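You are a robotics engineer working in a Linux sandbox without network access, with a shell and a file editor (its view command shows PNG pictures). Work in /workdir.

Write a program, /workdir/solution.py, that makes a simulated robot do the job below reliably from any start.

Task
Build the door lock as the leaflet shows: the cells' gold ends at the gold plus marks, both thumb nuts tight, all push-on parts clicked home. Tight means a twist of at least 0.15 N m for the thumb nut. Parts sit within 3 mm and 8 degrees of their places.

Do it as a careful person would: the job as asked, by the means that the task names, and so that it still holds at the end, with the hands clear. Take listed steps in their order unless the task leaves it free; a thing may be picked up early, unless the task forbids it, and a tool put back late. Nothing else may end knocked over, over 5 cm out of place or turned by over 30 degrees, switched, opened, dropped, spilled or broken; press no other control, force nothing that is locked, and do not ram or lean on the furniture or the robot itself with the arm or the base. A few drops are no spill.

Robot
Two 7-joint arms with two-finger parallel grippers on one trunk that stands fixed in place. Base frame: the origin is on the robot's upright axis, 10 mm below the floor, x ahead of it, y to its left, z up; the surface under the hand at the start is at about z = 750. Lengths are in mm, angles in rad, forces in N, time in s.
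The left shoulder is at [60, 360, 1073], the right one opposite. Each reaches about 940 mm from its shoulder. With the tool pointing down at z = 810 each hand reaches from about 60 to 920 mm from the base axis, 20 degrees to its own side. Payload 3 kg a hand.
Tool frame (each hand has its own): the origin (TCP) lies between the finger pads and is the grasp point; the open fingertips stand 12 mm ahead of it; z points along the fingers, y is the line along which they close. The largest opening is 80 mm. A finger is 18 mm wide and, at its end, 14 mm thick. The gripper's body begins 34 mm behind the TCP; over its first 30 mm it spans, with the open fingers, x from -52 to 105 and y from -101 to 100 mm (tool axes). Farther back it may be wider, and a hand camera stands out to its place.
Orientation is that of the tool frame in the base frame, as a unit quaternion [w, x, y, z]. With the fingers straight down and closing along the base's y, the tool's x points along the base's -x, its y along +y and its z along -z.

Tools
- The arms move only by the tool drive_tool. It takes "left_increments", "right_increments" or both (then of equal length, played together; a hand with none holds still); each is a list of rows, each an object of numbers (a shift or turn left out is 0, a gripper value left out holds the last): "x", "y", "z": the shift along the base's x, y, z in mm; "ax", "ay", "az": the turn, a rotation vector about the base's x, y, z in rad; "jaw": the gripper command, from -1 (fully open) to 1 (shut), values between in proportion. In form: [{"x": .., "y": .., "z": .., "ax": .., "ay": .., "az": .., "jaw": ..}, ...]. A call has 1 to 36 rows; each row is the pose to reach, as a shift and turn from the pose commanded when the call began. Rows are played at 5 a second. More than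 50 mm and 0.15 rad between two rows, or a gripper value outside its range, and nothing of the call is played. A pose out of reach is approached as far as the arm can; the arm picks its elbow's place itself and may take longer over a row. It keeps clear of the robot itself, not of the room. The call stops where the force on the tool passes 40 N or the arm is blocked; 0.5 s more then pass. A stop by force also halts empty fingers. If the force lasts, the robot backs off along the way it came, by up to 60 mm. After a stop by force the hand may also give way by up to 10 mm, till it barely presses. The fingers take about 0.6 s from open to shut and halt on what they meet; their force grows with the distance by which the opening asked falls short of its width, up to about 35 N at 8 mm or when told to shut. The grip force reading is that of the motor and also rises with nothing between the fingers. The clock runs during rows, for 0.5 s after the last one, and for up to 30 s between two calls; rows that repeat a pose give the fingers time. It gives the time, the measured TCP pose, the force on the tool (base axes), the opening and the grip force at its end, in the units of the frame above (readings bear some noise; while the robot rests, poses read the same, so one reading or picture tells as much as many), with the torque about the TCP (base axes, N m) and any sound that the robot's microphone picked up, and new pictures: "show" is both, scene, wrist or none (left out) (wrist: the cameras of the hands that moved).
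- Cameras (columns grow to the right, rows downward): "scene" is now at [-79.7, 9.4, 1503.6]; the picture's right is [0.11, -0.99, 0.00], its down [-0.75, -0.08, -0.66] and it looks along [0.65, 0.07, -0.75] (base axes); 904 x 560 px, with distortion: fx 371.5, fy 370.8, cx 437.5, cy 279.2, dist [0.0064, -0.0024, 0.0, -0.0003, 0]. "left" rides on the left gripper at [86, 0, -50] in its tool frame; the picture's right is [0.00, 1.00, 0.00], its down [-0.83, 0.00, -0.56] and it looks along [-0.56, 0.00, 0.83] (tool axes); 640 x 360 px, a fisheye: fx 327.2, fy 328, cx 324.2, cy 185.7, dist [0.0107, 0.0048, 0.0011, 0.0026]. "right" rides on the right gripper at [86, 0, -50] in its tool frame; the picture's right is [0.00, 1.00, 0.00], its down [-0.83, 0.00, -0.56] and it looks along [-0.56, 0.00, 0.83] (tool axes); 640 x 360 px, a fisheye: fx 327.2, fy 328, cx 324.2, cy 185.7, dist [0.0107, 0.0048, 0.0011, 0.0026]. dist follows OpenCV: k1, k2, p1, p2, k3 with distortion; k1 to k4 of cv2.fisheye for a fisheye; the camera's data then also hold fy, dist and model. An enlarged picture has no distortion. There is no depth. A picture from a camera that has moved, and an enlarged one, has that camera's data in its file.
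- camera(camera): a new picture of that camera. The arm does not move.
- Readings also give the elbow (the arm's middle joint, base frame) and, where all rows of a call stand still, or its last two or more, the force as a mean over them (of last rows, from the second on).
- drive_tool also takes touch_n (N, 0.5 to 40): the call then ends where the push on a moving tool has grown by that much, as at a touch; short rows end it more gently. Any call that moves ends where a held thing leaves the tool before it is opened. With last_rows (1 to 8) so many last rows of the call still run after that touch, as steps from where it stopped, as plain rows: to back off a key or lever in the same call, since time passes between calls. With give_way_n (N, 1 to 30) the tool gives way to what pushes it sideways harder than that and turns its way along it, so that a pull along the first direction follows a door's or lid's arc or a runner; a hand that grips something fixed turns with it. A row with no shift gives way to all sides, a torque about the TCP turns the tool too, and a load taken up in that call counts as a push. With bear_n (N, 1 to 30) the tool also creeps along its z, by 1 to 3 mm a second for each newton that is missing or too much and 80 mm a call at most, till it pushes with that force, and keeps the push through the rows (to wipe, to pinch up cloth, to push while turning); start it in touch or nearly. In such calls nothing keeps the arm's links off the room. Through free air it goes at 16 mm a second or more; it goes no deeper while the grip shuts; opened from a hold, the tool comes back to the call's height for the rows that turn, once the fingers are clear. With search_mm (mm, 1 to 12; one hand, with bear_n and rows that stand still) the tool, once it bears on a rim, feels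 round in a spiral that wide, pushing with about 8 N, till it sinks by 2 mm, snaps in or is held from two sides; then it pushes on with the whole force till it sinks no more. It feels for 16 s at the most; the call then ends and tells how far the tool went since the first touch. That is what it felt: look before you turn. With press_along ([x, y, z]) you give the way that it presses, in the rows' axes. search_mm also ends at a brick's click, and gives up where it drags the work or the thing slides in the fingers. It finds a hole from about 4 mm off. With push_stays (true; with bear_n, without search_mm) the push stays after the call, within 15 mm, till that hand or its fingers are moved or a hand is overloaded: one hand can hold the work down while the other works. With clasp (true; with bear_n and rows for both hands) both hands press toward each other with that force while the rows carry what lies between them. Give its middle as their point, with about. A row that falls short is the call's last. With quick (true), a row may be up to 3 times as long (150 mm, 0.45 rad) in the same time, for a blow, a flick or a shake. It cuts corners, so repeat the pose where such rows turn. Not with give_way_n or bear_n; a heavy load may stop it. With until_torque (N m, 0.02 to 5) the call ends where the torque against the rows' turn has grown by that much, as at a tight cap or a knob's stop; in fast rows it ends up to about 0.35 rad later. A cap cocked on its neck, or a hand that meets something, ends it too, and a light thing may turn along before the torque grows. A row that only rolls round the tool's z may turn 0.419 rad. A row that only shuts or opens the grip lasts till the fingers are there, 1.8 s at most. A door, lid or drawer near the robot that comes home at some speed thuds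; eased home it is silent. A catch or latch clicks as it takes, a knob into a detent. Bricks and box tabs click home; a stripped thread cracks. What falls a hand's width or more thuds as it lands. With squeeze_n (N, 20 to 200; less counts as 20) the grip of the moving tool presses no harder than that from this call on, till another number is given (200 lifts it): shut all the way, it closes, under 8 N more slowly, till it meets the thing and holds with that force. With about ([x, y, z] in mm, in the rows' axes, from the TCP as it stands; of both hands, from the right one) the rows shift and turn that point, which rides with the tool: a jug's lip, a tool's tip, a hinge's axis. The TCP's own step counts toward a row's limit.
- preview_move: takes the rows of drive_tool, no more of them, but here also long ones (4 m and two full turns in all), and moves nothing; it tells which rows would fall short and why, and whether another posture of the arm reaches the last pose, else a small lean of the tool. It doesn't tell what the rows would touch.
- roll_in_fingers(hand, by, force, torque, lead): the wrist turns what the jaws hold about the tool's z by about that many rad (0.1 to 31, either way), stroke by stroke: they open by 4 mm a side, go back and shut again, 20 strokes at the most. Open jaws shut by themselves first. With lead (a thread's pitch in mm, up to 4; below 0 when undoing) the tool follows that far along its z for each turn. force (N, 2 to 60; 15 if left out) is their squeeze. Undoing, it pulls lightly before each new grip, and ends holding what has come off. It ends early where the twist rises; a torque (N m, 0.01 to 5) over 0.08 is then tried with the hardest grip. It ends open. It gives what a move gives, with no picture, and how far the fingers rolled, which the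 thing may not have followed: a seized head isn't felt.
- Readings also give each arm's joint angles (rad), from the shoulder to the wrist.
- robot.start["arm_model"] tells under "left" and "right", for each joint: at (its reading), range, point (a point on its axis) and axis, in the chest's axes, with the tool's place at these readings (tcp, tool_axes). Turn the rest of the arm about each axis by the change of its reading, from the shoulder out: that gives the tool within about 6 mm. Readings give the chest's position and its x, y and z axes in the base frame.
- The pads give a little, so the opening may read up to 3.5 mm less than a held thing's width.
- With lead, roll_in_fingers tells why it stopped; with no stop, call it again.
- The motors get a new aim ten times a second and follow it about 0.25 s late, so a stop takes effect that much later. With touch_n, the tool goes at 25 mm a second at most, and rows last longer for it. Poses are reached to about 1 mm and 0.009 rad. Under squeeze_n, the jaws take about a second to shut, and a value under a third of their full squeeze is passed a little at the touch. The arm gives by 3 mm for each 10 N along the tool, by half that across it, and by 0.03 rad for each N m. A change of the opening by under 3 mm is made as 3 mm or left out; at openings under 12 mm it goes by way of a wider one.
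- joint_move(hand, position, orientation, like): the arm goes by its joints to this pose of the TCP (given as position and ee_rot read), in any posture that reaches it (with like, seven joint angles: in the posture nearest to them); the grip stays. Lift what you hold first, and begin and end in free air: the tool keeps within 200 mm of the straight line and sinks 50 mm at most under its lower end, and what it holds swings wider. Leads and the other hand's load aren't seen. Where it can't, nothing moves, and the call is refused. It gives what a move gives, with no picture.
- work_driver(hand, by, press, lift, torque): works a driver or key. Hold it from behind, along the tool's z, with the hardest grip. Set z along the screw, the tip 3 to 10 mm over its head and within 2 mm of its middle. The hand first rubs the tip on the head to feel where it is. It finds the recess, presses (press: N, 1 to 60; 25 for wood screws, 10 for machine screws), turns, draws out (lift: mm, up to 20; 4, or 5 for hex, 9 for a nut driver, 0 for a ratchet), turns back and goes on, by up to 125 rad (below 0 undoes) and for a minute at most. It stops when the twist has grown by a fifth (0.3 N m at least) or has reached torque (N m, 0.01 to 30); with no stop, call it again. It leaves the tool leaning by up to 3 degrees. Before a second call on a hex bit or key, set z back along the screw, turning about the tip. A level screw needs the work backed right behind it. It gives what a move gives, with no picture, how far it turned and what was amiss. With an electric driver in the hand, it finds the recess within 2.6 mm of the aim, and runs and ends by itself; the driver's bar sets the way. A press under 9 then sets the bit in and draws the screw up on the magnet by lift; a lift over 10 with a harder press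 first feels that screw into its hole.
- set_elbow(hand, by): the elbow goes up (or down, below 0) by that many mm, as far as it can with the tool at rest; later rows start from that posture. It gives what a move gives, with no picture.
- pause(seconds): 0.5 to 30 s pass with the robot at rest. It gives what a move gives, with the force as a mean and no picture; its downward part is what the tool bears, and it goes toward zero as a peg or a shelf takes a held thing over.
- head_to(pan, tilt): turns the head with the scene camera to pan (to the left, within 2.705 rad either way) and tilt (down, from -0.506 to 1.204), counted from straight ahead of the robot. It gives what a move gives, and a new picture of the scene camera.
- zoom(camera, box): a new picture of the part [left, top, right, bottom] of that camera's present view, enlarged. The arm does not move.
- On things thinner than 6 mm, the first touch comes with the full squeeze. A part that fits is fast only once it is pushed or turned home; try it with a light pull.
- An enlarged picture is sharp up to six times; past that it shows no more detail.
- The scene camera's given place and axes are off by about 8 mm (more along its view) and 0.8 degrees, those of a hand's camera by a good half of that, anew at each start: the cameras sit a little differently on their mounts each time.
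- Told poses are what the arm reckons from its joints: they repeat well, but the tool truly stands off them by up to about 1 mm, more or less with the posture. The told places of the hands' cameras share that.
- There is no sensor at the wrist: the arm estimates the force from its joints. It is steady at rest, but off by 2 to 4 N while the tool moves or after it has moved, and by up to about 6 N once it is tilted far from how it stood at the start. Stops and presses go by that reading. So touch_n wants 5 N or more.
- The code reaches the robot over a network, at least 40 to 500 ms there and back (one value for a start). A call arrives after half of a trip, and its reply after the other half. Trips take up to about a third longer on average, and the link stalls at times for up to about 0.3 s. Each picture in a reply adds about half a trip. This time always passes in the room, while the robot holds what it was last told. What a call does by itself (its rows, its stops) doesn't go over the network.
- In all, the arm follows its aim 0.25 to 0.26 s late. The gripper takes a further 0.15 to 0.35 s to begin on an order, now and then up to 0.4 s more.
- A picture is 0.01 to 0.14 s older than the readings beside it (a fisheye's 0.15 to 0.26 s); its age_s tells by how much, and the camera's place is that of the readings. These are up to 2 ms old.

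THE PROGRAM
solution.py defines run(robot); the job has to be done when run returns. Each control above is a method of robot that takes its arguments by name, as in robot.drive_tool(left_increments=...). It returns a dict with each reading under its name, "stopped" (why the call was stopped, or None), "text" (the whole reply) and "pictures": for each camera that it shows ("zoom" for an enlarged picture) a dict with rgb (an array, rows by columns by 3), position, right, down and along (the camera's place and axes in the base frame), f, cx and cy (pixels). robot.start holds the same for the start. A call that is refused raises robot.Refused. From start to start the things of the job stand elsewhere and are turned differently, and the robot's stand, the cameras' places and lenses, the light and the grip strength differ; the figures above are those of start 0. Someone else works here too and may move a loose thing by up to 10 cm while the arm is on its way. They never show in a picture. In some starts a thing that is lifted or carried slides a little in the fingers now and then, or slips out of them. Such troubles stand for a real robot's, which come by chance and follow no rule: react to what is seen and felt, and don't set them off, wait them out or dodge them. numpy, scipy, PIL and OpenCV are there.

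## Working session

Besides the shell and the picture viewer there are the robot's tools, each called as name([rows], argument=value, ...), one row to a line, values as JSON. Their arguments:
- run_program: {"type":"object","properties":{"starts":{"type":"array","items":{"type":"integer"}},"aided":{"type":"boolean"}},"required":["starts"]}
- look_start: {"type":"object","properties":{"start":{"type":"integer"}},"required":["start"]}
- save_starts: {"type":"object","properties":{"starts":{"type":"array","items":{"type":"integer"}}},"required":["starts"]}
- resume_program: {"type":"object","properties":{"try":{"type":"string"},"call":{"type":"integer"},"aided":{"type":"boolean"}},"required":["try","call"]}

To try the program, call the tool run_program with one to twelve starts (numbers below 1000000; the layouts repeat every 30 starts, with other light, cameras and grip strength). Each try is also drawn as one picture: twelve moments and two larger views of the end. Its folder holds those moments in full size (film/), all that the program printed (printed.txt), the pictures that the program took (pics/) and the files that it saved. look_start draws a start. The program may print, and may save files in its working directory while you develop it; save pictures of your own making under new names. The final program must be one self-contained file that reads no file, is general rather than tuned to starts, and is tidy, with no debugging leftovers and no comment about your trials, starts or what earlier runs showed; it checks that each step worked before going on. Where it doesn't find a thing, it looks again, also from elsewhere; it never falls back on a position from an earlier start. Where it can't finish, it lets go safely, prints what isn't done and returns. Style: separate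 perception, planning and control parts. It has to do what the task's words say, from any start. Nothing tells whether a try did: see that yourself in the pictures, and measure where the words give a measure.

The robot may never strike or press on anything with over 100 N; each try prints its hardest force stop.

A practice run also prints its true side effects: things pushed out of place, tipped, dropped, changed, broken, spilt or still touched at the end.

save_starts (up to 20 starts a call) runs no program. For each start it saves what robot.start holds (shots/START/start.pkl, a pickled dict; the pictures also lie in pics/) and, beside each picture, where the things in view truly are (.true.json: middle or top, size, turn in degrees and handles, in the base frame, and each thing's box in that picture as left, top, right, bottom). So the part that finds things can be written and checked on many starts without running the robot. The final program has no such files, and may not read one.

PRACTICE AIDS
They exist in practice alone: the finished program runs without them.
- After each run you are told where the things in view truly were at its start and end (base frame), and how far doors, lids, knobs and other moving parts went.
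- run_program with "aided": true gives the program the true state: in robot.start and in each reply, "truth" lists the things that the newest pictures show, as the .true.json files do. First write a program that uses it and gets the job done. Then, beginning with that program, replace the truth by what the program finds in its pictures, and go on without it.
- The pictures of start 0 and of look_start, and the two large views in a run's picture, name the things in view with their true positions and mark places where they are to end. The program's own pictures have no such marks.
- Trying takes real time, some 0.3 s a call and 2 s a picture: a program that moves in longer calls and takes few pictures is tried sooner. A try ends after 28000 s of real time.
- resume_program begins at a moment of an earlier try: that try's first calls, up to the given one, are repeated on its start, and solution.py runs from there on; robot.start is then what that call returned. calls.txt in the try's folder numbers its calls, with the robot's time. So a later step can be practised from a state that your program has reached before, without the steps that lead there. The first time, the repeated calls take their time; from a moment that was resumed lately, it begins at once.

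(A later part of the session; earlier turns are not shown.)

```bash
cd /workdir; wc -l solution.py src/*
```

```text
  2621 solution.py
   122 src/a_head.py
   289 src/b_shape.py
   244 src/c_parts.py
   285 src/d_view.py
   203 src/e_survey.py
    85 src/f_calib.py
   148 src/f_search.py
   151 src/g_scene.py
   459 src/h_reach.py
   198 src/m_control.py
   437 src/p_job.py
  5242 total
```

```bash
cd /workdir; cat src/p_job.py
```

```text
# =====================================================================================
# Job
# =====================================================================================

@dataclass
class Load:
    """A part in an arm's fingers."""
    arm: Arm
    part: Part
    hold: np.ndarray        # the part's pose in the tool's frame
    width: float

    @property
    def body(self):
        return self.part.body.at(self.arm.pose @ self.hold)

    def tool_for(self, goal):
        return goal @ inverse(self.hold)


class Job:
    ATTEMPTS, ATTEMPTS_IN_ALL = 12, 60
    FIRM_PUSH, DRAGGING_PUSH = 33.0, 9.0
    STROKE, TIGHT_TWIST = 4.2, 0.17
    HEAD_AIMS = ((0, 0.8), (0.15, 0.85), (-0.15, 0.84))

    def __init__(self, robot):
        self.rig, self.scene = Rig(robot), Scene()
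        self.head = Head(self.rig)
        self.arms = {arm.reach: arm for arm in (Arm(self.rig, "left"), Arm(self.rig, "right"))}
        self.load = None
        self.doubted = set()
        self.faults = []
        self.surveys = 0

    @property
    def planner(self):
        return Planner(self.scene, list(self.arms))

    def run(self):
        undone = self.build() if self.persist("finding the case", self.get_ready) else ["the whole job"]
        self.persist("clearing the hands", self.withdraw, looking=False)
        undone = self.faults + undone
        print("Not done: " + ", ".join(undone) if undone else "The door lock is built.")

    def build(self):
        """Works through the seats, and after a setback through those that it may have upset. Returns what is left."""
        agenda = list(self.scene.seats)
        while agenda and self.surveys < self.ATTEMPTS_IN_ALL:
            seat, surveys = agenda[0], self.surveys
            if not self.persist(f"fitting the {seat.kind.name}", partial(self.install, seat)):
                break
            upset = self.scene.unsecured() if self.surveys > surveys else []
            agenda[:1] = [other for other in upset if other not in agenda]
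        return [seat.kind.name for seat in agenda]

    def persist(self, name, step, looking=True):
        """Tries a step until it works, with free hands and a new look at the table after each setback."""
        for attempt in range(self.ATTEMPTS):
            try:
                if attempt and looking and self.scene.seats:
                    self.survey()
                step()
                return True
            except (Setback, *UNUSABLE_PICTURE) as setback:
                print(f"Setback in {name}: {setback}")
        return False

    # Looking

    def survey(self):
        self.withdraw()
        view = self.head.look(*self.HEAD_AIMS[self.surveys % len(self.HEAD_AIMS)])
        self.surveys += 1
        self.scene.take_in(view)
        if not self.scene.lock:
            raise Setback("the case is not in sight")
        return view

    def get_ready(self):
        """Finds the case, learns from it the parts' size and how the cameras sit, and then finds the parts."""
        scene, overview = self.scene, self.survey()
        seen = scene.lock.body
        (first, views), (second, more_views) = (self.calibrate(arm, overview, seen) for arm in self.arms.values())
        if norm(first.position - second.position) > 5 or abs(first.scale - second.scale) > 0.015:
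            raise Setback("the hands' cameras disagree about the case")
        between = nudged(first.pose, offset(first.pose, second.pose) / 2)
        case = Body(seen.shape, between, (first.scale + second.scale) / 2)
        self.head.camera.mount_error = fit_head_mount(overview, seen, case)
        scene.level, scene.scale = case.position[2], case.scale
        scene.seats = leaflet_seats(plus_ends(views + more_views, case))
        scene.take_in(View(overview.picture, self.head.camera))
        scene.lock.body = case

    @staticmethod
    def find_fingers(arm):
        pads = [apply(arm.pose, list(product((-9, 9), (38 * side, 58 * side), (-6, 12)))) for side in (-1, 1)]
        return [lock_on(View(arm.look(pad, 25).picture, arm.camera), arm.fingers, 13) for pad in pads]

    def calibrate(self, arm, overview, seen):
        """Calibrates a hand's camera on the case and on its own fingers. Returns the case and views of it."""
        views, at_rest = [], self.find_fingers(arm)
        for height in (220, 120):
            strain, tool = self.planner.viewpoint(arm.reach, seen.position, height)
            if strain < np.inf:
                self.travel(arm, tool, 80)
                views.append(arm.look(seen.corners, 5))
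        on_case = [lock_on(view, seen, 45) for view in views]
        on_fingers = [max(pair, key=lambda fix: fix.support) for pair in zip(at_rest, self.find_fingers(arm))]
        if not views or min(fix.support for fix in on_case + on_fingers) < 0.57:
            raise Setback(f"the {arm.name} camera does not make out the case and the fingers")
        arm.camera.mount_error, case = fit_mount(on_fingers, on_case)
        views = [View(view.picture, arm.camera, view.blockers) for view in views]
        arm.camera.white *= grey_of(views[-1], case) / grey_of(overview, seen)
        return case, views

    def look_at(self, arm, part, margin=10):
        others = [other.body for other in [self.scene.lock] + self.scene.loose if other is not part]
        near = [body for body in others if norm(body.middle - part.body.middle) < body.radius + part.body.radius + 40]
        return arm.look(part.body.corners, margin).behind(*near)

    def find_part(self, arm, part):
        """Makes sure that the part is about where it was seen, and notes where exactly. Returns the view."""
        view = self.look_at(arm, part, 35)
        seen = spot_again(view, part)
        if seen.close_merit < (0.75 if part.body.is_upright else 0.6):
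            self.scene.lose(part)
            raise Setback(f"the {part.kind.name} is not where it was")
        part.body = part.kind.alike(seen.body, part.body.pose)
        if part.kind is SENSOR:
            part.body = foot_first(view, part.body)
        return view

    def landmarks(self, point):
        """The edge points of the lock by which a point of it is found."""
        lock = self.scene.lock.body
        edges = lock.to_world(lock.shape.edges[:, :3])
        return edges[np.linalg.norm((edges - point)[:, :2], axis=1) < 85]

    def find_lock(self, arm, point, margin=None):
        """Notes where exactly the lock is, by its edges round the point."""
        view = arm.look(self.landmarks(point))
        if not self.scene.follow_lock(view.behind(self.load.body) if self.load else view, point, margin):
            raise Setback("the case is not where it was")

    def seek(self):
        """Looks for the stray part with a hand's camera, from several sides and in one place after another."""
        scene, size = self.scene, Hunt.RADIUS + self.scene.stray.body.radius
        for place in scene.hideouts():
            (reach, tools), views = self.planner.views_round(place, 40 + size), []
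            for tool in tools:
                self.travel(self.arms[reach], tool, 80)
                views.append(self.arms[reach].look(place + np.vstack([ring(size, -15, 12), ring(size, 25, 12)]), 0))
            if len(views) > 1:
                if len(self.landmarks(place)) > 600:
                    scene.follow_lock(views[-1], place)
                known = [part.body for part in [scene.lock] + scene.loose if part not in scene.doubles()]
                part = Hunt(views, scene.stray, known, scene.level).near(place)
                if Hunt.convinces(part):
                    return scene.found(part)
        raise Setback(f"no {scene.stray.kind.name} is in sight")

    # Moving

    def travel(self, arm, tool, opening=None):
        """Takes the empty hand to a pose, by a way above all things, after the other one has made room."""
        for other in self.arms.values():
            if other is not arm:
                self.park(other)
        track = self.planner.route(arm.reach, arm.aim, tool, HOVER, 35)
        arm.glide(track[0], *track, tool, opening=opening, step=46)

    def park(self, arm):
        if norm(offset(arm.aim, arm.rest)) > 5:
            track = self.planner.route(arm.reach, arm.aim, arm.rest, HOVER + 20, 35)
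            arm.glide(track[0], *track, step=46)
            arm.settle()

    def withdraw(self):
        """Puts down what is held and takes both hands away."""
        load, scene = self.load, self.scene
        if load:
            scene.lose(load.part)
        if load and load.arm.shut() and load.arm.grips:
            self.put_aside()
        elif load:
            load.part.body = load.body.at(shifted(load.body.pose, 20 * unit(load.part.body.middle - load.body.middle)))
        self.load = scene.held = None
        for arm in self.arms.values():
            if arm.grips:
                arm.open(arm.width + LEAVING_GAP)
            self.park(arm)

    def take(self, move):
        """Grips the move's part. Returns False if it lies so differently that the move has to be planned anew."""
        arm, part, grip = self.arms[move.reach], move.part, move.grip
        planned = part.body.pose
        self.travel(arm, shifted(planned @ grip.pose, Z * HOVER), grip.opening + 14)
        above = self.find_part(arm, part)
        if norm(offset(planned, part.body.pose)[3:]) > 0.25 or not arm.reach.allows(part.body.pose @ grip.pose):
            return False
        tool = part.body.pose @ grip.pose
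        self.scene.tried.append(tool)
        arm.glide(shifted(tool, 32 * unit(Z - tool[2, 1] * tool[:3, 1])), opening=grip.opening, step=12)
        arm.approach(tool, step=5)
        part.body, _ = fit_body([above, self.look_at(arm, part)], part.body, (2, 2, 2, 0.002, 0.002, 0.03))
        if norm(offset(arm.aim, part.body.pose @ grip.pose)[:3]) > 1.0:
            arm.approach(part.body.pose @ grip.pose, step=2)
        width = arm.shut()
        hold = inverse(arm.pose) @ part.body.pose
        hold[1, 3] -= (hold @ grip.pose)[1, 3]
        if not 0.72 * grip.width - 1 < width < grip.width + 1.5:
            arm.open(grip.opening)
            raise Setback(f"the fingers did not close on the {part.kind.name} as they should")
        self.load, self.scene.held = Load(arm, part, hold, width), part
        self.see_load()
        return True

    def see_load(self):
        """Notes how the load sits in the fingers: as before, slid down, or else. Returns the support for that."""
        load, before = self.load, self.load.body
        if not load.arm.grips:
            raise Setback(f"the {load.part.kind.name} slipped out of the fingers")
        view, pads = load.arm.look(before.corners, 15), load.arm.pose @ pose(Z * 7)
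        fits = [fit_body([view], before, spreads, pads) for spreads in
                ((0.6, 0.4, 0.2, 0.01, 0.015, 0.02), (0.6, 0.4, 3, 0.01, 0.03, 0.02), (3, 0.4, 3, 0.02, 0.12, 0.05))]
        body, share = fits[np.argmax([share - 0.04 * k for k, (_, share) in enumerate(fits)])]
        load.hold = inverse(load.arm.pose) @ body.pose
        return share

    def carry(self, tool):
        """Carries the load, low over the table, to that pose of the tool or as far above it as need be.

        The sensor is taken round the lock, since it is small enough to be lost among the gears.
        """
        arm, body = self.load.arm, self.load.part.body.at(self.load.hold)
        for stop in self.planner.bypass(arm.reach, arm.aim, tool) if self.load.part.kind is SENSOR else [tool]:
            track = self.planner.route(arm.reach, arm.aim, stop, 10 + 0.2 * body.radius, 16, [body.lattice()])
            arm.glide(track[0], *track, step=21)

    def release(self):
        arm, self.load, self.scene.held = self.load.arm, None, None
        arm.open(arm.width + LEAVING_GAP + 1)
        arm.rise(HOVER)

    def set_down(self, tool):
        """Sets the load on the table, with the tool about at that pose."""
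        arm, part = self.load.arm, self.load.part
        self.carry(shifted(tool, Z * 20))
        arm.lower(arm.aim[2, 3] - tool[2, 3] + 3)
        self.see_load()
        body = self.load.body
        part.body = (body.levelled() if tilt_of(body.pose) < 0.4 else body).resting_on(self.scene.level)
        self.release()

    def put_aside(self):
        load = self.load
        tool = self.planner.aside(load.arm.reach, load.part, load.body, Grip(inverse(load.hold), load.width, gap=14))
        if tool is None:
            raise Setback(f"there is no place for the {load.part.kind.name}")
        self.set_down(tool)

    def drag(self, move):
        """Draws the part over the table under the shut fingertips."""
        arm, part = self.arms[move.reach], move.part
        way = move.goal[:3, 3] - part.body.position
        tool = part.body.pose @ move.grip.pose
        self.travel(arm, shifted(tool, Z * HOVER + way / 2), 40)
        before = part.body.middle
        self.find_part(arm, part)
        arm.shut()
        tool = shifted(tool, part.body.middle - before)
        self.scene.tried.append(tool)
        arm.glide(shifted(tool, Z * 15), shifted(tool, Z * 4), step=12)
        if not arm.lower(14):
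            raise Setback(f"the fingertips do not meet the {part.kind.name}")
        bearing = shifted(arm.aim, -Z * self.DRAGGING_PUSH / arm.STIFFNESS)
        arm.follow([shifted(bearing, way * share) for share in np.linspace(0, 1, 16)])
        arm.rise(HOVER)
        part.body = part.body.at(shifted(part.body.pose, way))

    def carry_out(self, move):
        if move.hides_lock:
            self.travel(self.arms[move.reach], shifted(move.goal @ move.grip.pose, Z * HOVER), 80)
            self.find_lock(self.arms[move.reach], move.goal[:3, 3])
        if not move.grip.width:
            self.drag(move)
        elif self.take(move):
            self.insert(move) if move.seat else self.set_down(move.goal @ move.grip.pose)

    # Building

    def install(self, seat):
        scene = self.scene
        if seat not in scene.filled and not scene.parts_for(seat):
            scene.stray = Part(seat.kind, Body(seat.kind.shape, seat.pose_in(scene.lock.body), scene.scale))
        if not scene.stray and (move := self.planner.lock_move()):
            self.carry_out(move)
        for count in range(8):
            if scene.stray and not (count and scene.stray.body.is_upright):
                self.seek()
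                scene.adopt(seat)
            if seat in scene.filled:
                return self.secure(seat)
            move = cheapest((self.planner.next_move(part, seat) for part in scene.parts_for(seat)), among=1)
            if move is None:
                break
            self.carry_out(move)
        raise Setback(f"no way was found to bring the {seat.kind.name} to its seat")

    def sighting_pose(self, tool, point):
        """A pose near this one from which the load does not hide the lock round the point."""
        def in_sight(trial):
            return np.sum(self.load.arm.sees(self.landmarks(point), trial, [self.load.body.at(trial @ self.load.hold)]))

        trials = [tool @ pose(Y * shift) for shift in (0, 30, -30, 60, -60, 90, -90)]
        return max([tool, *filter(self.load.arm.reach.allows, trials)], key=lambda trial: min(in_sight(trial), 900))

    def insert(self, move):
        """Sets the load into its seat, and presses it home if the fingers have room for that."""
        arm, seat, load, scene = self.load.arm, move.seat, self.load, self.scene
        turned = flat_pose(0, 0, 0, offset(seat.pose_in(scene.lock.body), move.goal)[5])
        entry = seat.entry * scene.scale
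        for attempt in range(2):
            self.carry(self.sighting_pose(shifted(load.tool_for(move.goal), Z * (entry + 12)), move.goal[:3, 3]))
            share = self.see_load()
            if share < 0.56 or tilt_of(load.hold @ move.grip.pose) > 0.15 or abs(arm.width - load.width) > 1.5:
                raise Setback(f"the {seat.kind.name} slid in the fingers")
            self.find_lock(arm, move.goal[:3, 3], 0.12 if move.hides_lock and not attempt else None)
            home = load.tool_for(seat.pose_in(scene.lock.body) @ turned)
            beside = shifted(home, seat.swerve * scene.lock.body.pose[:3, 0])
            above = shifted(beside, Z * (arm.aim[2, 3] - home[2, 3]))
            arm.glide(above, above, shifted(beside, Z * (entry + 3)), shifted(home, Z * (entry + 3)), step=10)
            if arm.sink(home[2, 3], seat.inside * scene.scale):
                break
            arm.rise(entry + 5, step=8)
        else:
            raise Setback(f"the {seat.kind.name} does not go into its seat")
        if self.awaits_click(seat) and not seat.short:
            arm.press(self.FIRM_PUSH)
        scene.fill(seat, load.part, offset(scene.lock.body.pose, seat.pose_in(scene.lock.body) @ turned)[5])
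        self.release()

    def awaits_click(self, seat):
        return seat.fit == SNAP and self.rig.clicks < 1

    def secure(self, seat):
        """Fastens and checks a seated part. One that fails twice is to be looked for and, if need be, fitted anew."""
        try:
            if seat.fit == THREAD:
                self.tighten(seat)
            elif seat.fit == TIGHT or self.awaits_click(seat):
                height = self.push_home(seat)
                if self.awaits_click(seat) or seat.fit == TIGHT and height > 1.8:
                    raise Setback(f"the {seat.kind.name} did not go home")
            self.inspect(seat)
        except Setback:
            if seat in self.doubted:
                self.scene.empty(seat, upside_down=self.awaits_click(seat))
            self.doubted ^= {seat}
            raise
        for other in reversed(self.scene.filled):
            if self.rig.clicks < 0 and other.fit == SNAP and self.scene.lies_open(other):
                self.push_home(other)
        if self.rig.clicks < 0:
            self.faults.append(f"a part that popped out when the {seat.kind.name} was fitted")
        self.rig.clicks = 0

    def visit(self, seat):
        """Brings a hand above the seat, if none is there, and finds the lock. Returns the arm."""
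        top = self.scene.top_of(seat)
        arm = min(self.arms.values(), key=lambda arm: norm(arm.aim[:3, 3] - top))
        if norm((arm.aim[:3, 3] - top)[:2]) > 10 or arm.aim[2, 3] - top[2] > 2 * HOVER:
            reach, tool = self.planner.pose_over(top)
            arm = self.arms[reach]
            self.travel(arm, shifted(tool, Z * HOVER), 40)
        self.find_lock(arm, top)
        return arm

    def push_home(self, seat):
        """Pushes a seated part down with the shut fingers. Returns how far above its place it is then felt to be."""
        arm = self.visit(seat)
        home = tool_pose(self.scene.top_of(seat) + Z * FINGERTIP, heading_of(arm.aim))
        arm.shut()
        arm.glide(shifted(home, Z * (seat.entry + 3)), step=12)
        arm.lower(seat.entry + 6)
        arm.press(self.FIRM_PUSH)
        height = arm.pose[2, 3] - home[2, 3]
        arm.rise(15, step=10)
        arm.glide(shifted(home, Z * 45), opening=40, step=15)
        return height

    def inspect(self, seat):
        """Makes sure that the part shows in its seat. One that has clicked needs no proof by its colour."""
        arm = self.visit(seat)
        expected = self.scene.seated(seat)
        view = arm.look(expected.corners, 15).behind(*self.scene.neighbours(seat))
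        for play in (0.3, 0.9):
            seen = sighting(view, seat.kind, expected, (play, play, play / 2, 0.01, 0.01, 0.02))
            recognised = seen.support > 0.55 and (seat.fit == SNAP or seen.colour > 0.4)
            if recognised and norm(seen.body.position - expected.position) < 2.5:
                return
        raise Setback(f"the {seat.kind.name} does not show in its seat")

    def tighten(self, seat):
        """Runs the nut down, stroke by stroke, till it is seen to sink no more; then has the wrist prove the twist."""
        arm, scale = self.visit(seat), self.scene.scale
        home, levels = self.scene.seated(seat), []
        nut = home.at(shifted(home.pose, Z * 3))
        opening, grip = NUT.width * scale + 12, Z * (NUT.tips * scale + FINGERTIP)
        arm.roll(-self.STROKE / 2 - arm.reach.coordinates(arm.aim)[3])
        arm.glide(arm.reach.twisted(nut.position + grip, -self.STROKE / 2), opening=opening, step=10)
        while True:
            before = arm.look(nut.corners, 25)
            arm.roll(self.STROKE)
            spreads = (1.5, 1.5, 1 if levels else 3, 0.005, 0.005, 0.001)
            nut, share = fit_body([before, arm.look(nut.corners, 25)], nut, spreads)
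            if share < 0.45:
                raise Setback("the thumb nut does not show on its stud")
            levels.append(nut.position[2] - home.position[2])
            arm.glide(arm.reach.twisted(nut.position + grip, self.STROKE / 2))
            stalled = len(levels) > 2 and levels[-3] - levels[-1] < 0.3 and levels[-1] < 1.8
            if (tight := stalled and arm.twist(self.TIGHT_TWIST)) or len(levels) > 20:
                break
            if stalled:
                arm.glide(arm.reach.twisted(nut.position + grip, self.STROKE / 2), opening=opening)
            arm.shut()
            arm.roll(-self.STROKE, -PITCH * self.STROKE / FULL_TURN * (levels[-1] > 0.8))
            arm.open(opening)
        arm.rise(HOVER)
        if not tight:
            raise Setback("the thumb nut is not tight")


def run(robot):
    Job(robot).run()
```

```bash
cd /workdir && head -5 runs/049_start217/calls.txt | cut -c1-300; grep -n -i -E "snap|pop|click" runs/049_start217/calls.txt | cut -c1-220 | head -30; echo; grep -n -i -E "snap|pop|click" runs/049_start219/calls.txt | cut -c1-220 | head -30
```

```text
1 3.4 s drive_tool
2 7.9 s drive_tool
3 9.1 s head_to
4 9.3 s zoom
5 9.5 s zoom
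```

```bash
cd /workdir && for s in 217 219; do echo == $s; grep head_to runs/049_start$s/calls.txt; done; grep -n -i -B1 -A12 "def motor" src/c_parts.py; grep -n -i "motor" src/*.py; cat dev/mont.py
```

```text
== 217
3 9.1 s head_to
163 360.1 s head_to
276 583.1 s head_to
299 622.1 s head_to
320 695.0 s head_to
398 892.4 s head_to
421 930.0 s head_to
555 1245.5 s head_to
940 1895.9 s head_to
== 219
3 8.1 s head_to
231 469.0 s head_to
257 515.0 s head_to
340 736.0 s head_to
367 782.6 s head_to
732 1494.9 s head_to
981 1928.8 s head_to
66-
67:def motor_shape():
68-    shape = Shape(1.0).box(-12.6, -9.05, -9.9, 9.9, 0.5, 15.5, 1.2, WHOLE).box(-12, 8.4, -9.9, 9.9, 0, 16, 4.2, WHOLE)
69-    shape.rows += Shape(0.8).rod(0, 0, 3.85, 13, 27.55).placed(lying(7.8)).rows
70-    return shape.box(8, 27, -2.6, 2.6, 5.2, 10.4, show="")
71-
72-
73-def cover_shape(half_length, handle_x, handle_y, handle_top):
74-    shape = Shape(1.5).box(-half_length, half_length, -57.5, 57.5, 0, 14.65, 0.4, WHOLE)
75-    return shape.box(handle_x - 18, handle_x + 18, handle_y - 6.5, handle_y + 6.5, 14.65, handle_top, 1.3, WHOLE)
76-
77-
78-def gear_cover_shape():
79-    shape = cover_shape(62.6, 5.85, -31.2, 25).mark(-8.3, 20, -35, -27.4, 25)
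src/c_parts.py:67:def motor_shape():
src/c_parts.py:168:MOTOR = Kind("motor", motor_shape(), FULL_TURN,
src/c_parts.py:215:            Seat(MOTOR, (-28, -40.75, FLOOR), 6.5, 5.2, SNAP, short=3.5),
import sys
from PIL import Image, ImageDraw
def mont(files,cols,size=None,out='/tmp/m.png'):
    ims=[Image.open(f).convert('RGB') for f in files]
    if size: ims=[im.resize((size,int(im.height*size/im.width)),Image.LANCZOS) for im in ims]
    w=max(i.width for i in ims);h=max(i.height for i in ims)
    W=Image.new('RGB',(w*cols,h*((len(ims)+cols-1)//cols)))
    for i,im in enumerate(ims):
        ImageDraw.Draw(im).text((3,3),files[i].split('/')[-1],fill=(255,255,0))
        W.paste(im,(w*(i%cols),h*(i//cols)))
    W.save(out)
if __name__=='__main__':
    mont(sys.argv[4:],int(sys.argv[2]),int(sys.argv[3]),sys.argv[1])
```

```bash
cd /workdir && cat src/m_control.py; cat dev/trace.py; cat dev/mk.sh
```

```text
# =====================================================================================
# Control
# =====================================================================================

class Setback(Exception):
    """A step did not go as planned; the job looks again and takes it up anew."""


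class Rig:
    """The robot, with its latest readings and a count of the parts heard to click home, less those that popped out."""

    def __init__(self, robot):
        self.robot, self.reading, self.clicks = robot, robot.start, 0

    def move(self, control, **arguments):
        try:
            self.reading = getattr(self.robot, control)(**arguments)
        except self.robot.Refused as refusal:
            raise Setback(f"a move was refused: {refusal}")
        sounds = " ".join(line for line in self.reading["text"].splitlines() if line.startswith("heard"))
        self.clicks += sounds.count("snap") + sounds.count("click") - sounds.count("pop")
        return self.reading

    def zoom(self, camera, box):
        return self.robot.zoom(camera=camera, box=[float(edge) for edge in box])["pictures"]["zoom"]


class Head:
    def __init__(self, rig):
        self.rig, self.camera = rig, Camera()

    def look(self, pan, tilt):
        """A view of the whole table, joined from enlarged pictures."""
        lens = self.rig.move("head_to", pan=pan, tilt=tilt)["pictures"]["scene"]
        sides = np.clip(lens["cx"] + lens["f"] * np.array((-0.94, 0.94)), 3, lens["rgb"].shape[1] - 3)
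        columns = np.linspace(*sides, 5)
        rows = lens["cy"] + lens["f"] * np.linspace(-0.27, 0.33, 3)
        boxes = [(left - 3, top - 2, right + 3, bottom + 2)
                 for left, right in zip(columns, columns[1:]) for top, bottom in zip(rows, rows[1:])]
        return View(stitch([self.rig.zoom("scene", box) for box in boxes]), self.camera)


class Arm:
    """One arm with its gripper and its camera."""
    STIFFNESS = 2.7         # N for each mm by which the aim lies below what the tool presses on
    SIDE_GIVE = 0.15        # mm by which the arm gives to a side force of 1 N

    def __init__(self, rig, name):
        self.rig, self.name = rig, name
        side = 1 if name == "left" else -1
        self.reach, self.camera = Reach(side), Camera()
        self.rest, self.rest_joints = tool_pose((420, 500 * side, 1120), 0.0), None
        self.aim = self.pose        # the pose last commanded, from which rows count
        self.is_shut = False
        self.lens = rig.reading["pictures"][name]
        self.mount = inverse(self.pose) @ View(self.lens, self.camera).told

    def read(self, name):
        return np.array(self.rig.reading[f"{self.name}_{name}"], float)

    @property
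    def pose(self):
        return pose(self.read("position"), Rotation.from_quat(np.roll(self.read("ee_rot"), -1)).as_matrix())

    @property
    def width(self):
        return float(self.read("width"))

    @property
    def grips(self):
        return self.is_shut and self.width > 2.5

    @property
    def fingers(self):
        return Body(fingers_shape(self.width), self.pose)

    def _pixels(self, points, camera):
        local = apply(inverse(camera), points)
        angle = np.arctan2(np.linalg.norm(local[:, :2], axis=1), local[:, 2])
        return (self.lens["cx"], self.lens["cy"]) + self.lens["f"] * angle[:, None] * unit(local[:, :2])

    def sees(self, points, tool, blockers):
        """Which of the points the camera would show with the tool at that pose."""
        camera = nudged(tool @ self.mount, self.camera.mount_error)
        pixels = self._pixels(points, camera)
        hidden = np.any([blocker.hides(points, camera[:3, 3], -0.25) for blocker in blockers], axis=0)
        return np.all((pixels > 0) & (pixels < self.lens["rgb"].shape[1::-1]), axis=1) & ~hidden

    def look(self, points, margin=10):
        """An enlarged view round the points."""
        pixels = self._pixels(points, nudged(self.pose @ self.mount, self.camera.mount_error))
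        size = np.array(self.lens["rgb"].shape[1::-1])
        low, high = np.clip(pixels.min(axis=0), 0, size), np.clip(pixels.max(axis=0), 0, size)
        half = np.clip((high - low) / 2 + margin, 50, (230, size[1] / 2 - 1))
        middle = np.clip((low + high) / 2, half, size - half)
        return View(self.rig.zoom(self.name, np.r_[middle - half, middle + half]), self.camera, [self.fingers])

    def _drive(self, changes, opening=None, **guards):
        """Plays shifts and turns from the aim. Returns why the arm stopped short, or None."""
        jaw = {} if opening is None else {"jaw": float(np.clip(1 - opening / 40, -1, 1))}
        rows = [dict(zip(("x", "y", "z", "ax", "ay", "az"), change.tolist()), **jaw) for change in changes]
        stopped = self.rig.move("drive_tool", **{f"{self.name}_increments": rows}, **guards)["stopped"]
        self.is_shut, last = self.is_shut if opening is None else opening == 0, changes[-1]
        self.aim = self.pose if stopped else pose(self.aim[:3, 3] + last[:3], turn(last[3:]) @ self.aim[:3, :3])
        return stopped

    def follow(self, poses, opening=None, **guards):
        for first in range(0, len(poses), 21):
            changes = [np.r_[target[:3, 3] - self.aim[:3, 3], turn_vector(target @ inverse(self.aim))]
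                       for target in poses[first:first + 21]]
            if stopped := self._drive(changes, opening, **guards):
                return stopped

    def glide(self, *targets, opening=None, step=40.0, **guards):
        """Moves through free air by way of the targets, and checks the arrival."""
        for _ in range(3):
            legs = zip((self.aim, *targets), targets)
            poses = [tool for start, end in legs for tool in self.reach.path(start, end, step)]
            if stopped := self.follow(poses + poses[-1:], opening, **guards):
                raise Setback(f"the {self.name} arm was stopped: {stopped}")
            miss = offset(self.aim, self.pose)
            if norm(miss[:3]) < 1.5 and norm(miss[3:]) < 0.02:
                return
            self.aim, targets = self.pose, targets[-1:]
        raise Setback(f"the {self.name} arm fell short of its aim")

    def approach(self, tool, step):
        """Moves to the pose with care. A touch just short of it counts as arrival."""
        try:
            self.glide(tool, step=step, touch_n=10)
        except Setback:
            if norm(offset(self.pose, tool)[:3]) > 3:
                raise

    def settle(self):
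        """At rest, takes up the posture that the arm first had there, since the elbow wanders during work."""
        if self.rest_joints is None:
            self.rest_joints = self.read("joint angles")
        if np.abs(self.read("joint angles") - self.rest_joints).max() > 0.5:
            orientation = np.roll(Rotation.from_matrix(self.rest[:3, :3]).as_quat(), 1)
            self.rig.move("joint_move", hand=self.name, position=self.rest[:3, 3].tolist(),
                          orientation=orientation.tolist(), like=self.rest_joints.tolist())
            self.aim = self.pose

    def rise(self, height, step=20.0):
        self.glide(shifted(self.aim, Z * height), step=step)

    def open(self, opening):
        self._drive([np.zeros(6)], opening)

    def shut(self):
        self.open(0)
        return self.width

    def lower(self, depth):
        """Goes down slowly till it touches something. Returns whether it did."""
        return bool(self.follow([shifted(self.aim, -Z * step) for step in np.arange(1, depth + 1)], touch_n=7))

    def feel_round(self):
        """Bears lightly on the rim that it has met, and feels round for the way in."""
        self._drive([np.zeros(6)] * 3, bear_n=7, search_mm=3)
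        self.aim = self.pose

    def sink(self, level, slack):
        """Lowers the tool toward the level, feeling for the way if need be. Returns whether it came within slack."""
        for attempt in range(3):
            if attempt:
                self.feel_round()
            self.lower(self.pose[2, 3] - level + 3)
            if self.pose[2, 3] - level < slack:
                return True
        return False

    def press(self, force):
        """Presses down by steps, giving way sideways, till the force is reached or something clicks; then lets up."""
        at_rest, clicks = self.read("ft_force"), self.rig.clicks
        for _ in range(9):
            push = self.read("ft_force") - at_rest
            if self.rig.clicks > clicks or push[2] > force - 1.5:
                break
            step = np.r_[self.SIDE_GIVE * push[:2], -min(3, (force - push[2]) / self.STIFFNESS)]
            if self.follow([shifted(self.aim, step)]):
                break
        self.follow([self.pose])

    def roll(self, angle, rise=0.0):
        """Turns the hand about the upright through the TCP."""
        shares = np.linspace(0, 1, int(abs(angle) / 0.39) + 2)[1:]
        if stopped := self._drive([np.r_[Z * rise, Z * angle] * share for share in shares]):
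            raise Setback(f"the {self.name} arm was stopped: {stopped}")

    def twist(self, torque):
        """Turns what is between the fingers clockwise and lets go. Returns whether it withstood the torque."""
        reply = self.rig.move("roll_in_fingers", hand=self.name, by=4.0, force=60, torque=torque, lead=PITCH)
        self.aim = self.pose
        return "torque asked for" in (reply["stopped"] or "")



# ---- dev tracing (not part of the final program) ----
import pickle, sys, time, os, traceback
np.set_printoptions(precision=2, suppress=True, linewidth=200)
_T = dict(n=0, job=None, t0=time.time(), k=0); _log = open('trace.txt', 'w', buffering=1); os.makedirs('fits', exist_ok=True); os.makedirs('state', exist_ok=True)
_print = print
def log(*a): _print(f"#{_T['n']} {_T['job'].rig.reading['clock']:.0f}s", *a, file=_log)
def print(*a):
    log(*a)
    if not str(a[0]).startswith('  '): _print(f"#{_T['n']}", str(a[0]).replace('Setback in fitting the', '')[:60]) if not str(a[0]).startswith('Setback') else None
_KN = {k.name: k for k in list(globals().values()) if isinstance(k, Kind)}
def _name(shape): return next((k.name for k in _KN.values() if k.shape is shape), 'lock' if isinstance(shape, Group) else '?')
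class _Robot:
    def __init__(s, r): s.r, s.start, s.Refused = r, r.start, r.Refused
    def __getattr__(s, name):
        def f(**a):
            out = getattr(s.r, name)(**a); _T['n'] += 1
            ex = [l for l in out['text'].split('\n') if l.startswith(('heard', 'stopped')) and 'changed by as much' not in l]
            if ex: log('   !', name, ' | '.join(ex)[:250])
            if out.get('stopped') and a.get('touch_n') == 10: h = 'left' if 'left_increments' in a else 'right'; log('   touched', [m.aim[:3, 3] + [a[h + '_increments'][-1][k] for k in 'xyz'] - out[h + '_position'] for m in _T['job'].arms.values() if m.name == h][0].round(1), _T['job'].rig.reading[h + '_ft_force'], out[h + '_ft_force'], out['stopped'])
            if any('left the tool' in l for l in ex): L = _T['job'].load; log('   DROP', L and L.part.kind.name, out[(L.arm.name if L else 'left') + '_position'])
            if 'truth' in out: _T['truth'] = out['truth']
            return out
        return f
_fit = fit_body
def _keep(tag, views, body, out, spreads, frame):
    j = _T['job']; f = f"fits/{_T['n']:04d}_{tag}.pkl"
    V = [(dict(v.picture, rgb=cv2.imencode('.jpg', v.rgb, [1, 93])[1]), v.camera.mount_error, v.camera.white.copy(), [(_name(b.shape), b.pose, b.scale, b.shape.boxes[2][0][1] * 2 if _name(b.shape) == '?' else 0) for b in v.blockers]) for v in views]
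    pickle.dump(dict(views=V, name=_name(body.shape), start=body.pose, end=out.pose, scale=body.scale, spreads=spreads, frame=frame, filled={j.scene.seats.index(s): y for s, y in j.scene.filled.items()}), open(f, 'wb'))
def fit_body(views, body, spreads, frame=None):
    out, share = _fit(views, body, spreads, frame); fr = sys._getframe(1)
    if fr.f_code.co_name in ('<genexpr>', '<listcomp>', 'sighting'): fr = fr.f_back
    if fr.f_code.co_qualname.startswith(('Job.', 'Scene.')):
        F = pose(body.position, body.pose[:3, :3]) if frame is None else frame; d = offset(F, out.pose @ inverse(body.pose) @ F)
        log('    ', fr.f_code.co_name, _name(body.shape), d[:3].round(1), (d[3:] * 1e3).round().astype(int), 'sup', round(share, 2)); _keep(fr.f_code.co_name, views, body, out, spreads, frame)
    return out, share
_spot = spot_again
def spot_again(view, part):
    p = _spot(view, part)
    d = offset(part.body.pose, p.body.pose); log('     spot', part.kind.name, d[:3].round(1), round(d[5] * 1e3), 'sup', round(p.support, 2), 'col', round(p.colour, 2)); _keep('spot', [view], part.body, p.body, None, None)
    return p
def _wrap(cls, name, before=None, after=None):
    f = getattr(cls, name)
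    def g(self, *a, **k):
        s = before(self, *a) if before else None
        r = f(self, *a, **k)
        if after: after(self, s, r, *a)
        return r
    setattr(cls, name, g)
def _state(j, seat):
    s = j.scene; log('==', j.scene.seats.index(seat), seat.kind.name, f"real {time.time() - _T['t0']:.0f}")
    pickle.dump(dict(seat=s.seats.index(seat), level=s.level, scale=s.scale, lock=s.lock.body.pose, filled={s.seats.index(k): y for k, y in s.filled.items()},
        parts=[(p.kind.name, p.body.pose) for p in [s.lock] + s.loose], boxes=[(b.shape.boxes, b.pose) for b in s.leaflet + s.clutter], rim=s.table_rim, n=_T['n'],
        head=(j.head.camera.mount_error, j.head.camera.white), reading={k: v for k, v in j.rig.reading.items() if k != 'pictures'},
        arms={a.name: (a.camera.mount_error, a.camera.white, a.aim, a.mount, dict(a.lens, rgb=a.lens['rgb'].shape)) for a in j.arms.values()}), open(f"state/{_T['n']}.pkl", 'wb'))
_wrap(Job, 'install', _state)
_wrap(Job, 'carry_out', lambda j, m: log('  move', m.part.kind.name, j.arms[m.reach].name, m.part.body.position.round(), '->', 'seat' if m.seat else m.goal[:3, 3].round(), 'lean', round(norm(lean_of(m.part.body.pose @ m.grip.pose)), 2), 'cost', round(m.cost, 1), 'weak', round(m.grip.weakness, 1), 'w', round(m.grip.width), 'tilt', round(tilt_of(m.part.body.pose), 2), round(tilt_of(m.goal), 2)))
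_wrap(Job, 'take', None, lambda j, s, r, m: log('     took', r, 'width', round(j.arms[m.reach].width - m.grip.width, 1), j.arms[m.reach].read('grasp_force')))
def _home():
    f = sys._getframe(1)
    while f and 'home' not in f.f_locals: f = f.f_back
    return f and f.f_locals['home']
_wrap(Arm, 'sink', lambda a, *_: log('       over', (a.pose - _home())[:3, 3].round(1)), lambda a, s, r, *_: log('     sunk', _T['job'].load.part.kind.name, r, (a.pose - _home())[:3, 3].round(1)))
_wrap(Job, 'survey', None, lambda j, s, r: log('  survey', len(j.scene.loose), 'of', len(j.scene.seats) - len(j.scene.filled), 'lock', round(j.scene.lock.merit, 2), [(p.kind.name, round(float(p.merit), 2)) for p in j.scene.loose if p.merit < 1.3]))
_wrap(Job, 'get_ready', None, lambda j, s, r: log('  ready', len(j.scene.loose), round(j.scene.level, 1), round(j.scene.scale, 3), [s.place[3] > 0 for s in j.scene.seats if s.kind is CELL], [(p.kind.name, round(float(p.merit), 2)) for p in j.scene.loose if p.merit < 1.3]))
_wrap(Arm, 'twist', None, lambda a, s, r, t: log('     twist', r, a.rig.reading['stopped'], a.rig.reading.get('fingers rolled'), a.rig.reading.get('strokes'), a.read('joint angles')))
_wrap(Arm, 'settle', lambda a: a.read('joint angles'), lambda a, s, r: log('     settle', a.name, s, a.read('joint angles') if (s != a.read('joint angles')).any() else ''))
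def _pack(v): return (dict(v.picture, rgb=cv2.imencode('.jpg', v.rgb, [1, 95])[1]), v.camera.mount_error, v.camera.white.copy(), [(_name(b.shape), b.pose, b.scale, b.shape.boxes[2][0][1] * 2 if _name(b.shape) == '?' else 0) for b in v.blockers])
def _hunted(h, t, r, point):
    j = _T['job']; log('  hunt', h.kind.name, point[:2].round(), f'{time.process_time() - t:.0f}s', r and f'at {(r.body.middle - Z * h.level).round()} tilt {tilt_of(r.body.pose):.2f} sup {r.support:.2f} col {r.colour:.2f}')
    pickle.dump(dict(views=[_pack(v) for v in h.views], name=h.kind.name, start=h.last.pose, end=(r.body if r else h.last).pose, found=r.support > .4, scale=h.last.scale, point=point, level=h.level, known=[(_name(b.shape), b.pose) for b in h.known],
        filled={j.scene.seats.index(s): y for s, y in j.scene.filled.items()}), open(f"fits/{_T['n']:04d}_hunt.pkl", 'wb'))
_wrap(Hunt, 'near', lambda *a: time.process_time(), _hunted)
_wrap(Job, 'sighting_pose', None, lambda j, s, r, tool, p: norm(offset(tool, r)) > 1 and log('     sighting', offset(tool, r)[1].round()))
def _touch(tag):
    def after(a, s, r, *args):
        h = _home(); log('      ', tag, round(float(args[0]), 1), r, (a.pose - (s if h is None else h))[:3, 3].round(1), a.read('ft_force'))
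    return after
_wrap(Arm, 'feel_round', None, lambda a, s, r: log('       feel 0 None', (a.pose - _home())[:3, 3].round(1), a.read('ft_force'), [l for l in a.rig.reading['text'].splitlines() if 'first touch' in l or 'search' in l][:1]))
_wrap(Arm, 'lower', lambda a, d: a.aim, _touch('lower')); _wrap(Arm, 'press', lambda a, d: a.aim, _touch('press'))
def _restore(robot):
    D, *H = [pickle.load(open(l.strip(), 'rb')) for l in open('/workdir/dev/resume.txt') if '_' + os.getcwd().split('_')[-1] + '/' in l]
    robot.start = dict(D['reading'], pictures={n: dict(v[4], rgb=np.zeros(v[4]['rgb'], np.uint8)) for n, v in D['arms'].items()})
    j = _T['job'] = Job(robot); s = j.scene; _T['n'] = D['n']
    for a in j.arms.values(): a.camera.mount_error, a.camera.white, a.aim, a.mount = D['arms'][a.name][:4]
    j.head.camera.mount_error, j.head.camera.white = D['head']
    s.level, s.scale, s.table_rim, s.seats = D['level'], D['scale'], D['rim'], leaflet_seats([1, -1, 1, -1])
    P = [Part(_KN[n], Body(_KN[n].shape, p, s.scale)) for n, p in D['parts']]; s.lock, s.loose = P[0], P[1:]
    B = [Body(Shape().box(*np.c_[b[0][0], b[0][1]].ravel(), show=''), p) for b, p in D['boxes']]; s.leaflet, s.clutter = B[:1], B[1:]
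    s.filled = {s.seats[k]: y for k, y in D['filled'].items()}; s._remodel()
    if H: s.stray = Part(_KN[H[0]['name']], Body(_KN[H[0]['name']].shape, H[0]['end'], s.scale))
    for a in j.arms.values(): a.rest_joints = a.read('joint angles') if H else None
    j.get_ready = lambda: None; inst = j.install
    j.install = lambda seat: None if s.seats.index(seat) < D['seat'] else inst(seat)
    return j
def run(robot):
    robot = _Robot(robot)
    j = _T['job'] = _restore(robot) if robot.start.get('clock', 1) > 0 else Job(robot)
    if 'HOOK' in globals(): HOOK(j)
    if 'STOP' in globals():
        inst = j.install; j.install = lambda seat: inst(seat) if j.scene.seats.index(seat) < STOP else None
    try: j.run()
    except Exception: log(traceback.format_exc()); _print(traceback.format_exc()[-400:])
    log('end real', round(time.time() - _T['t0']))
#!/bin/bash
# mk.sh [devfile...] : solution.py = src + dev files
cd /workdir; cat src/*.py > solution.py; for f in "$@"; do cat dev/$f.py >> solution.py; done
```

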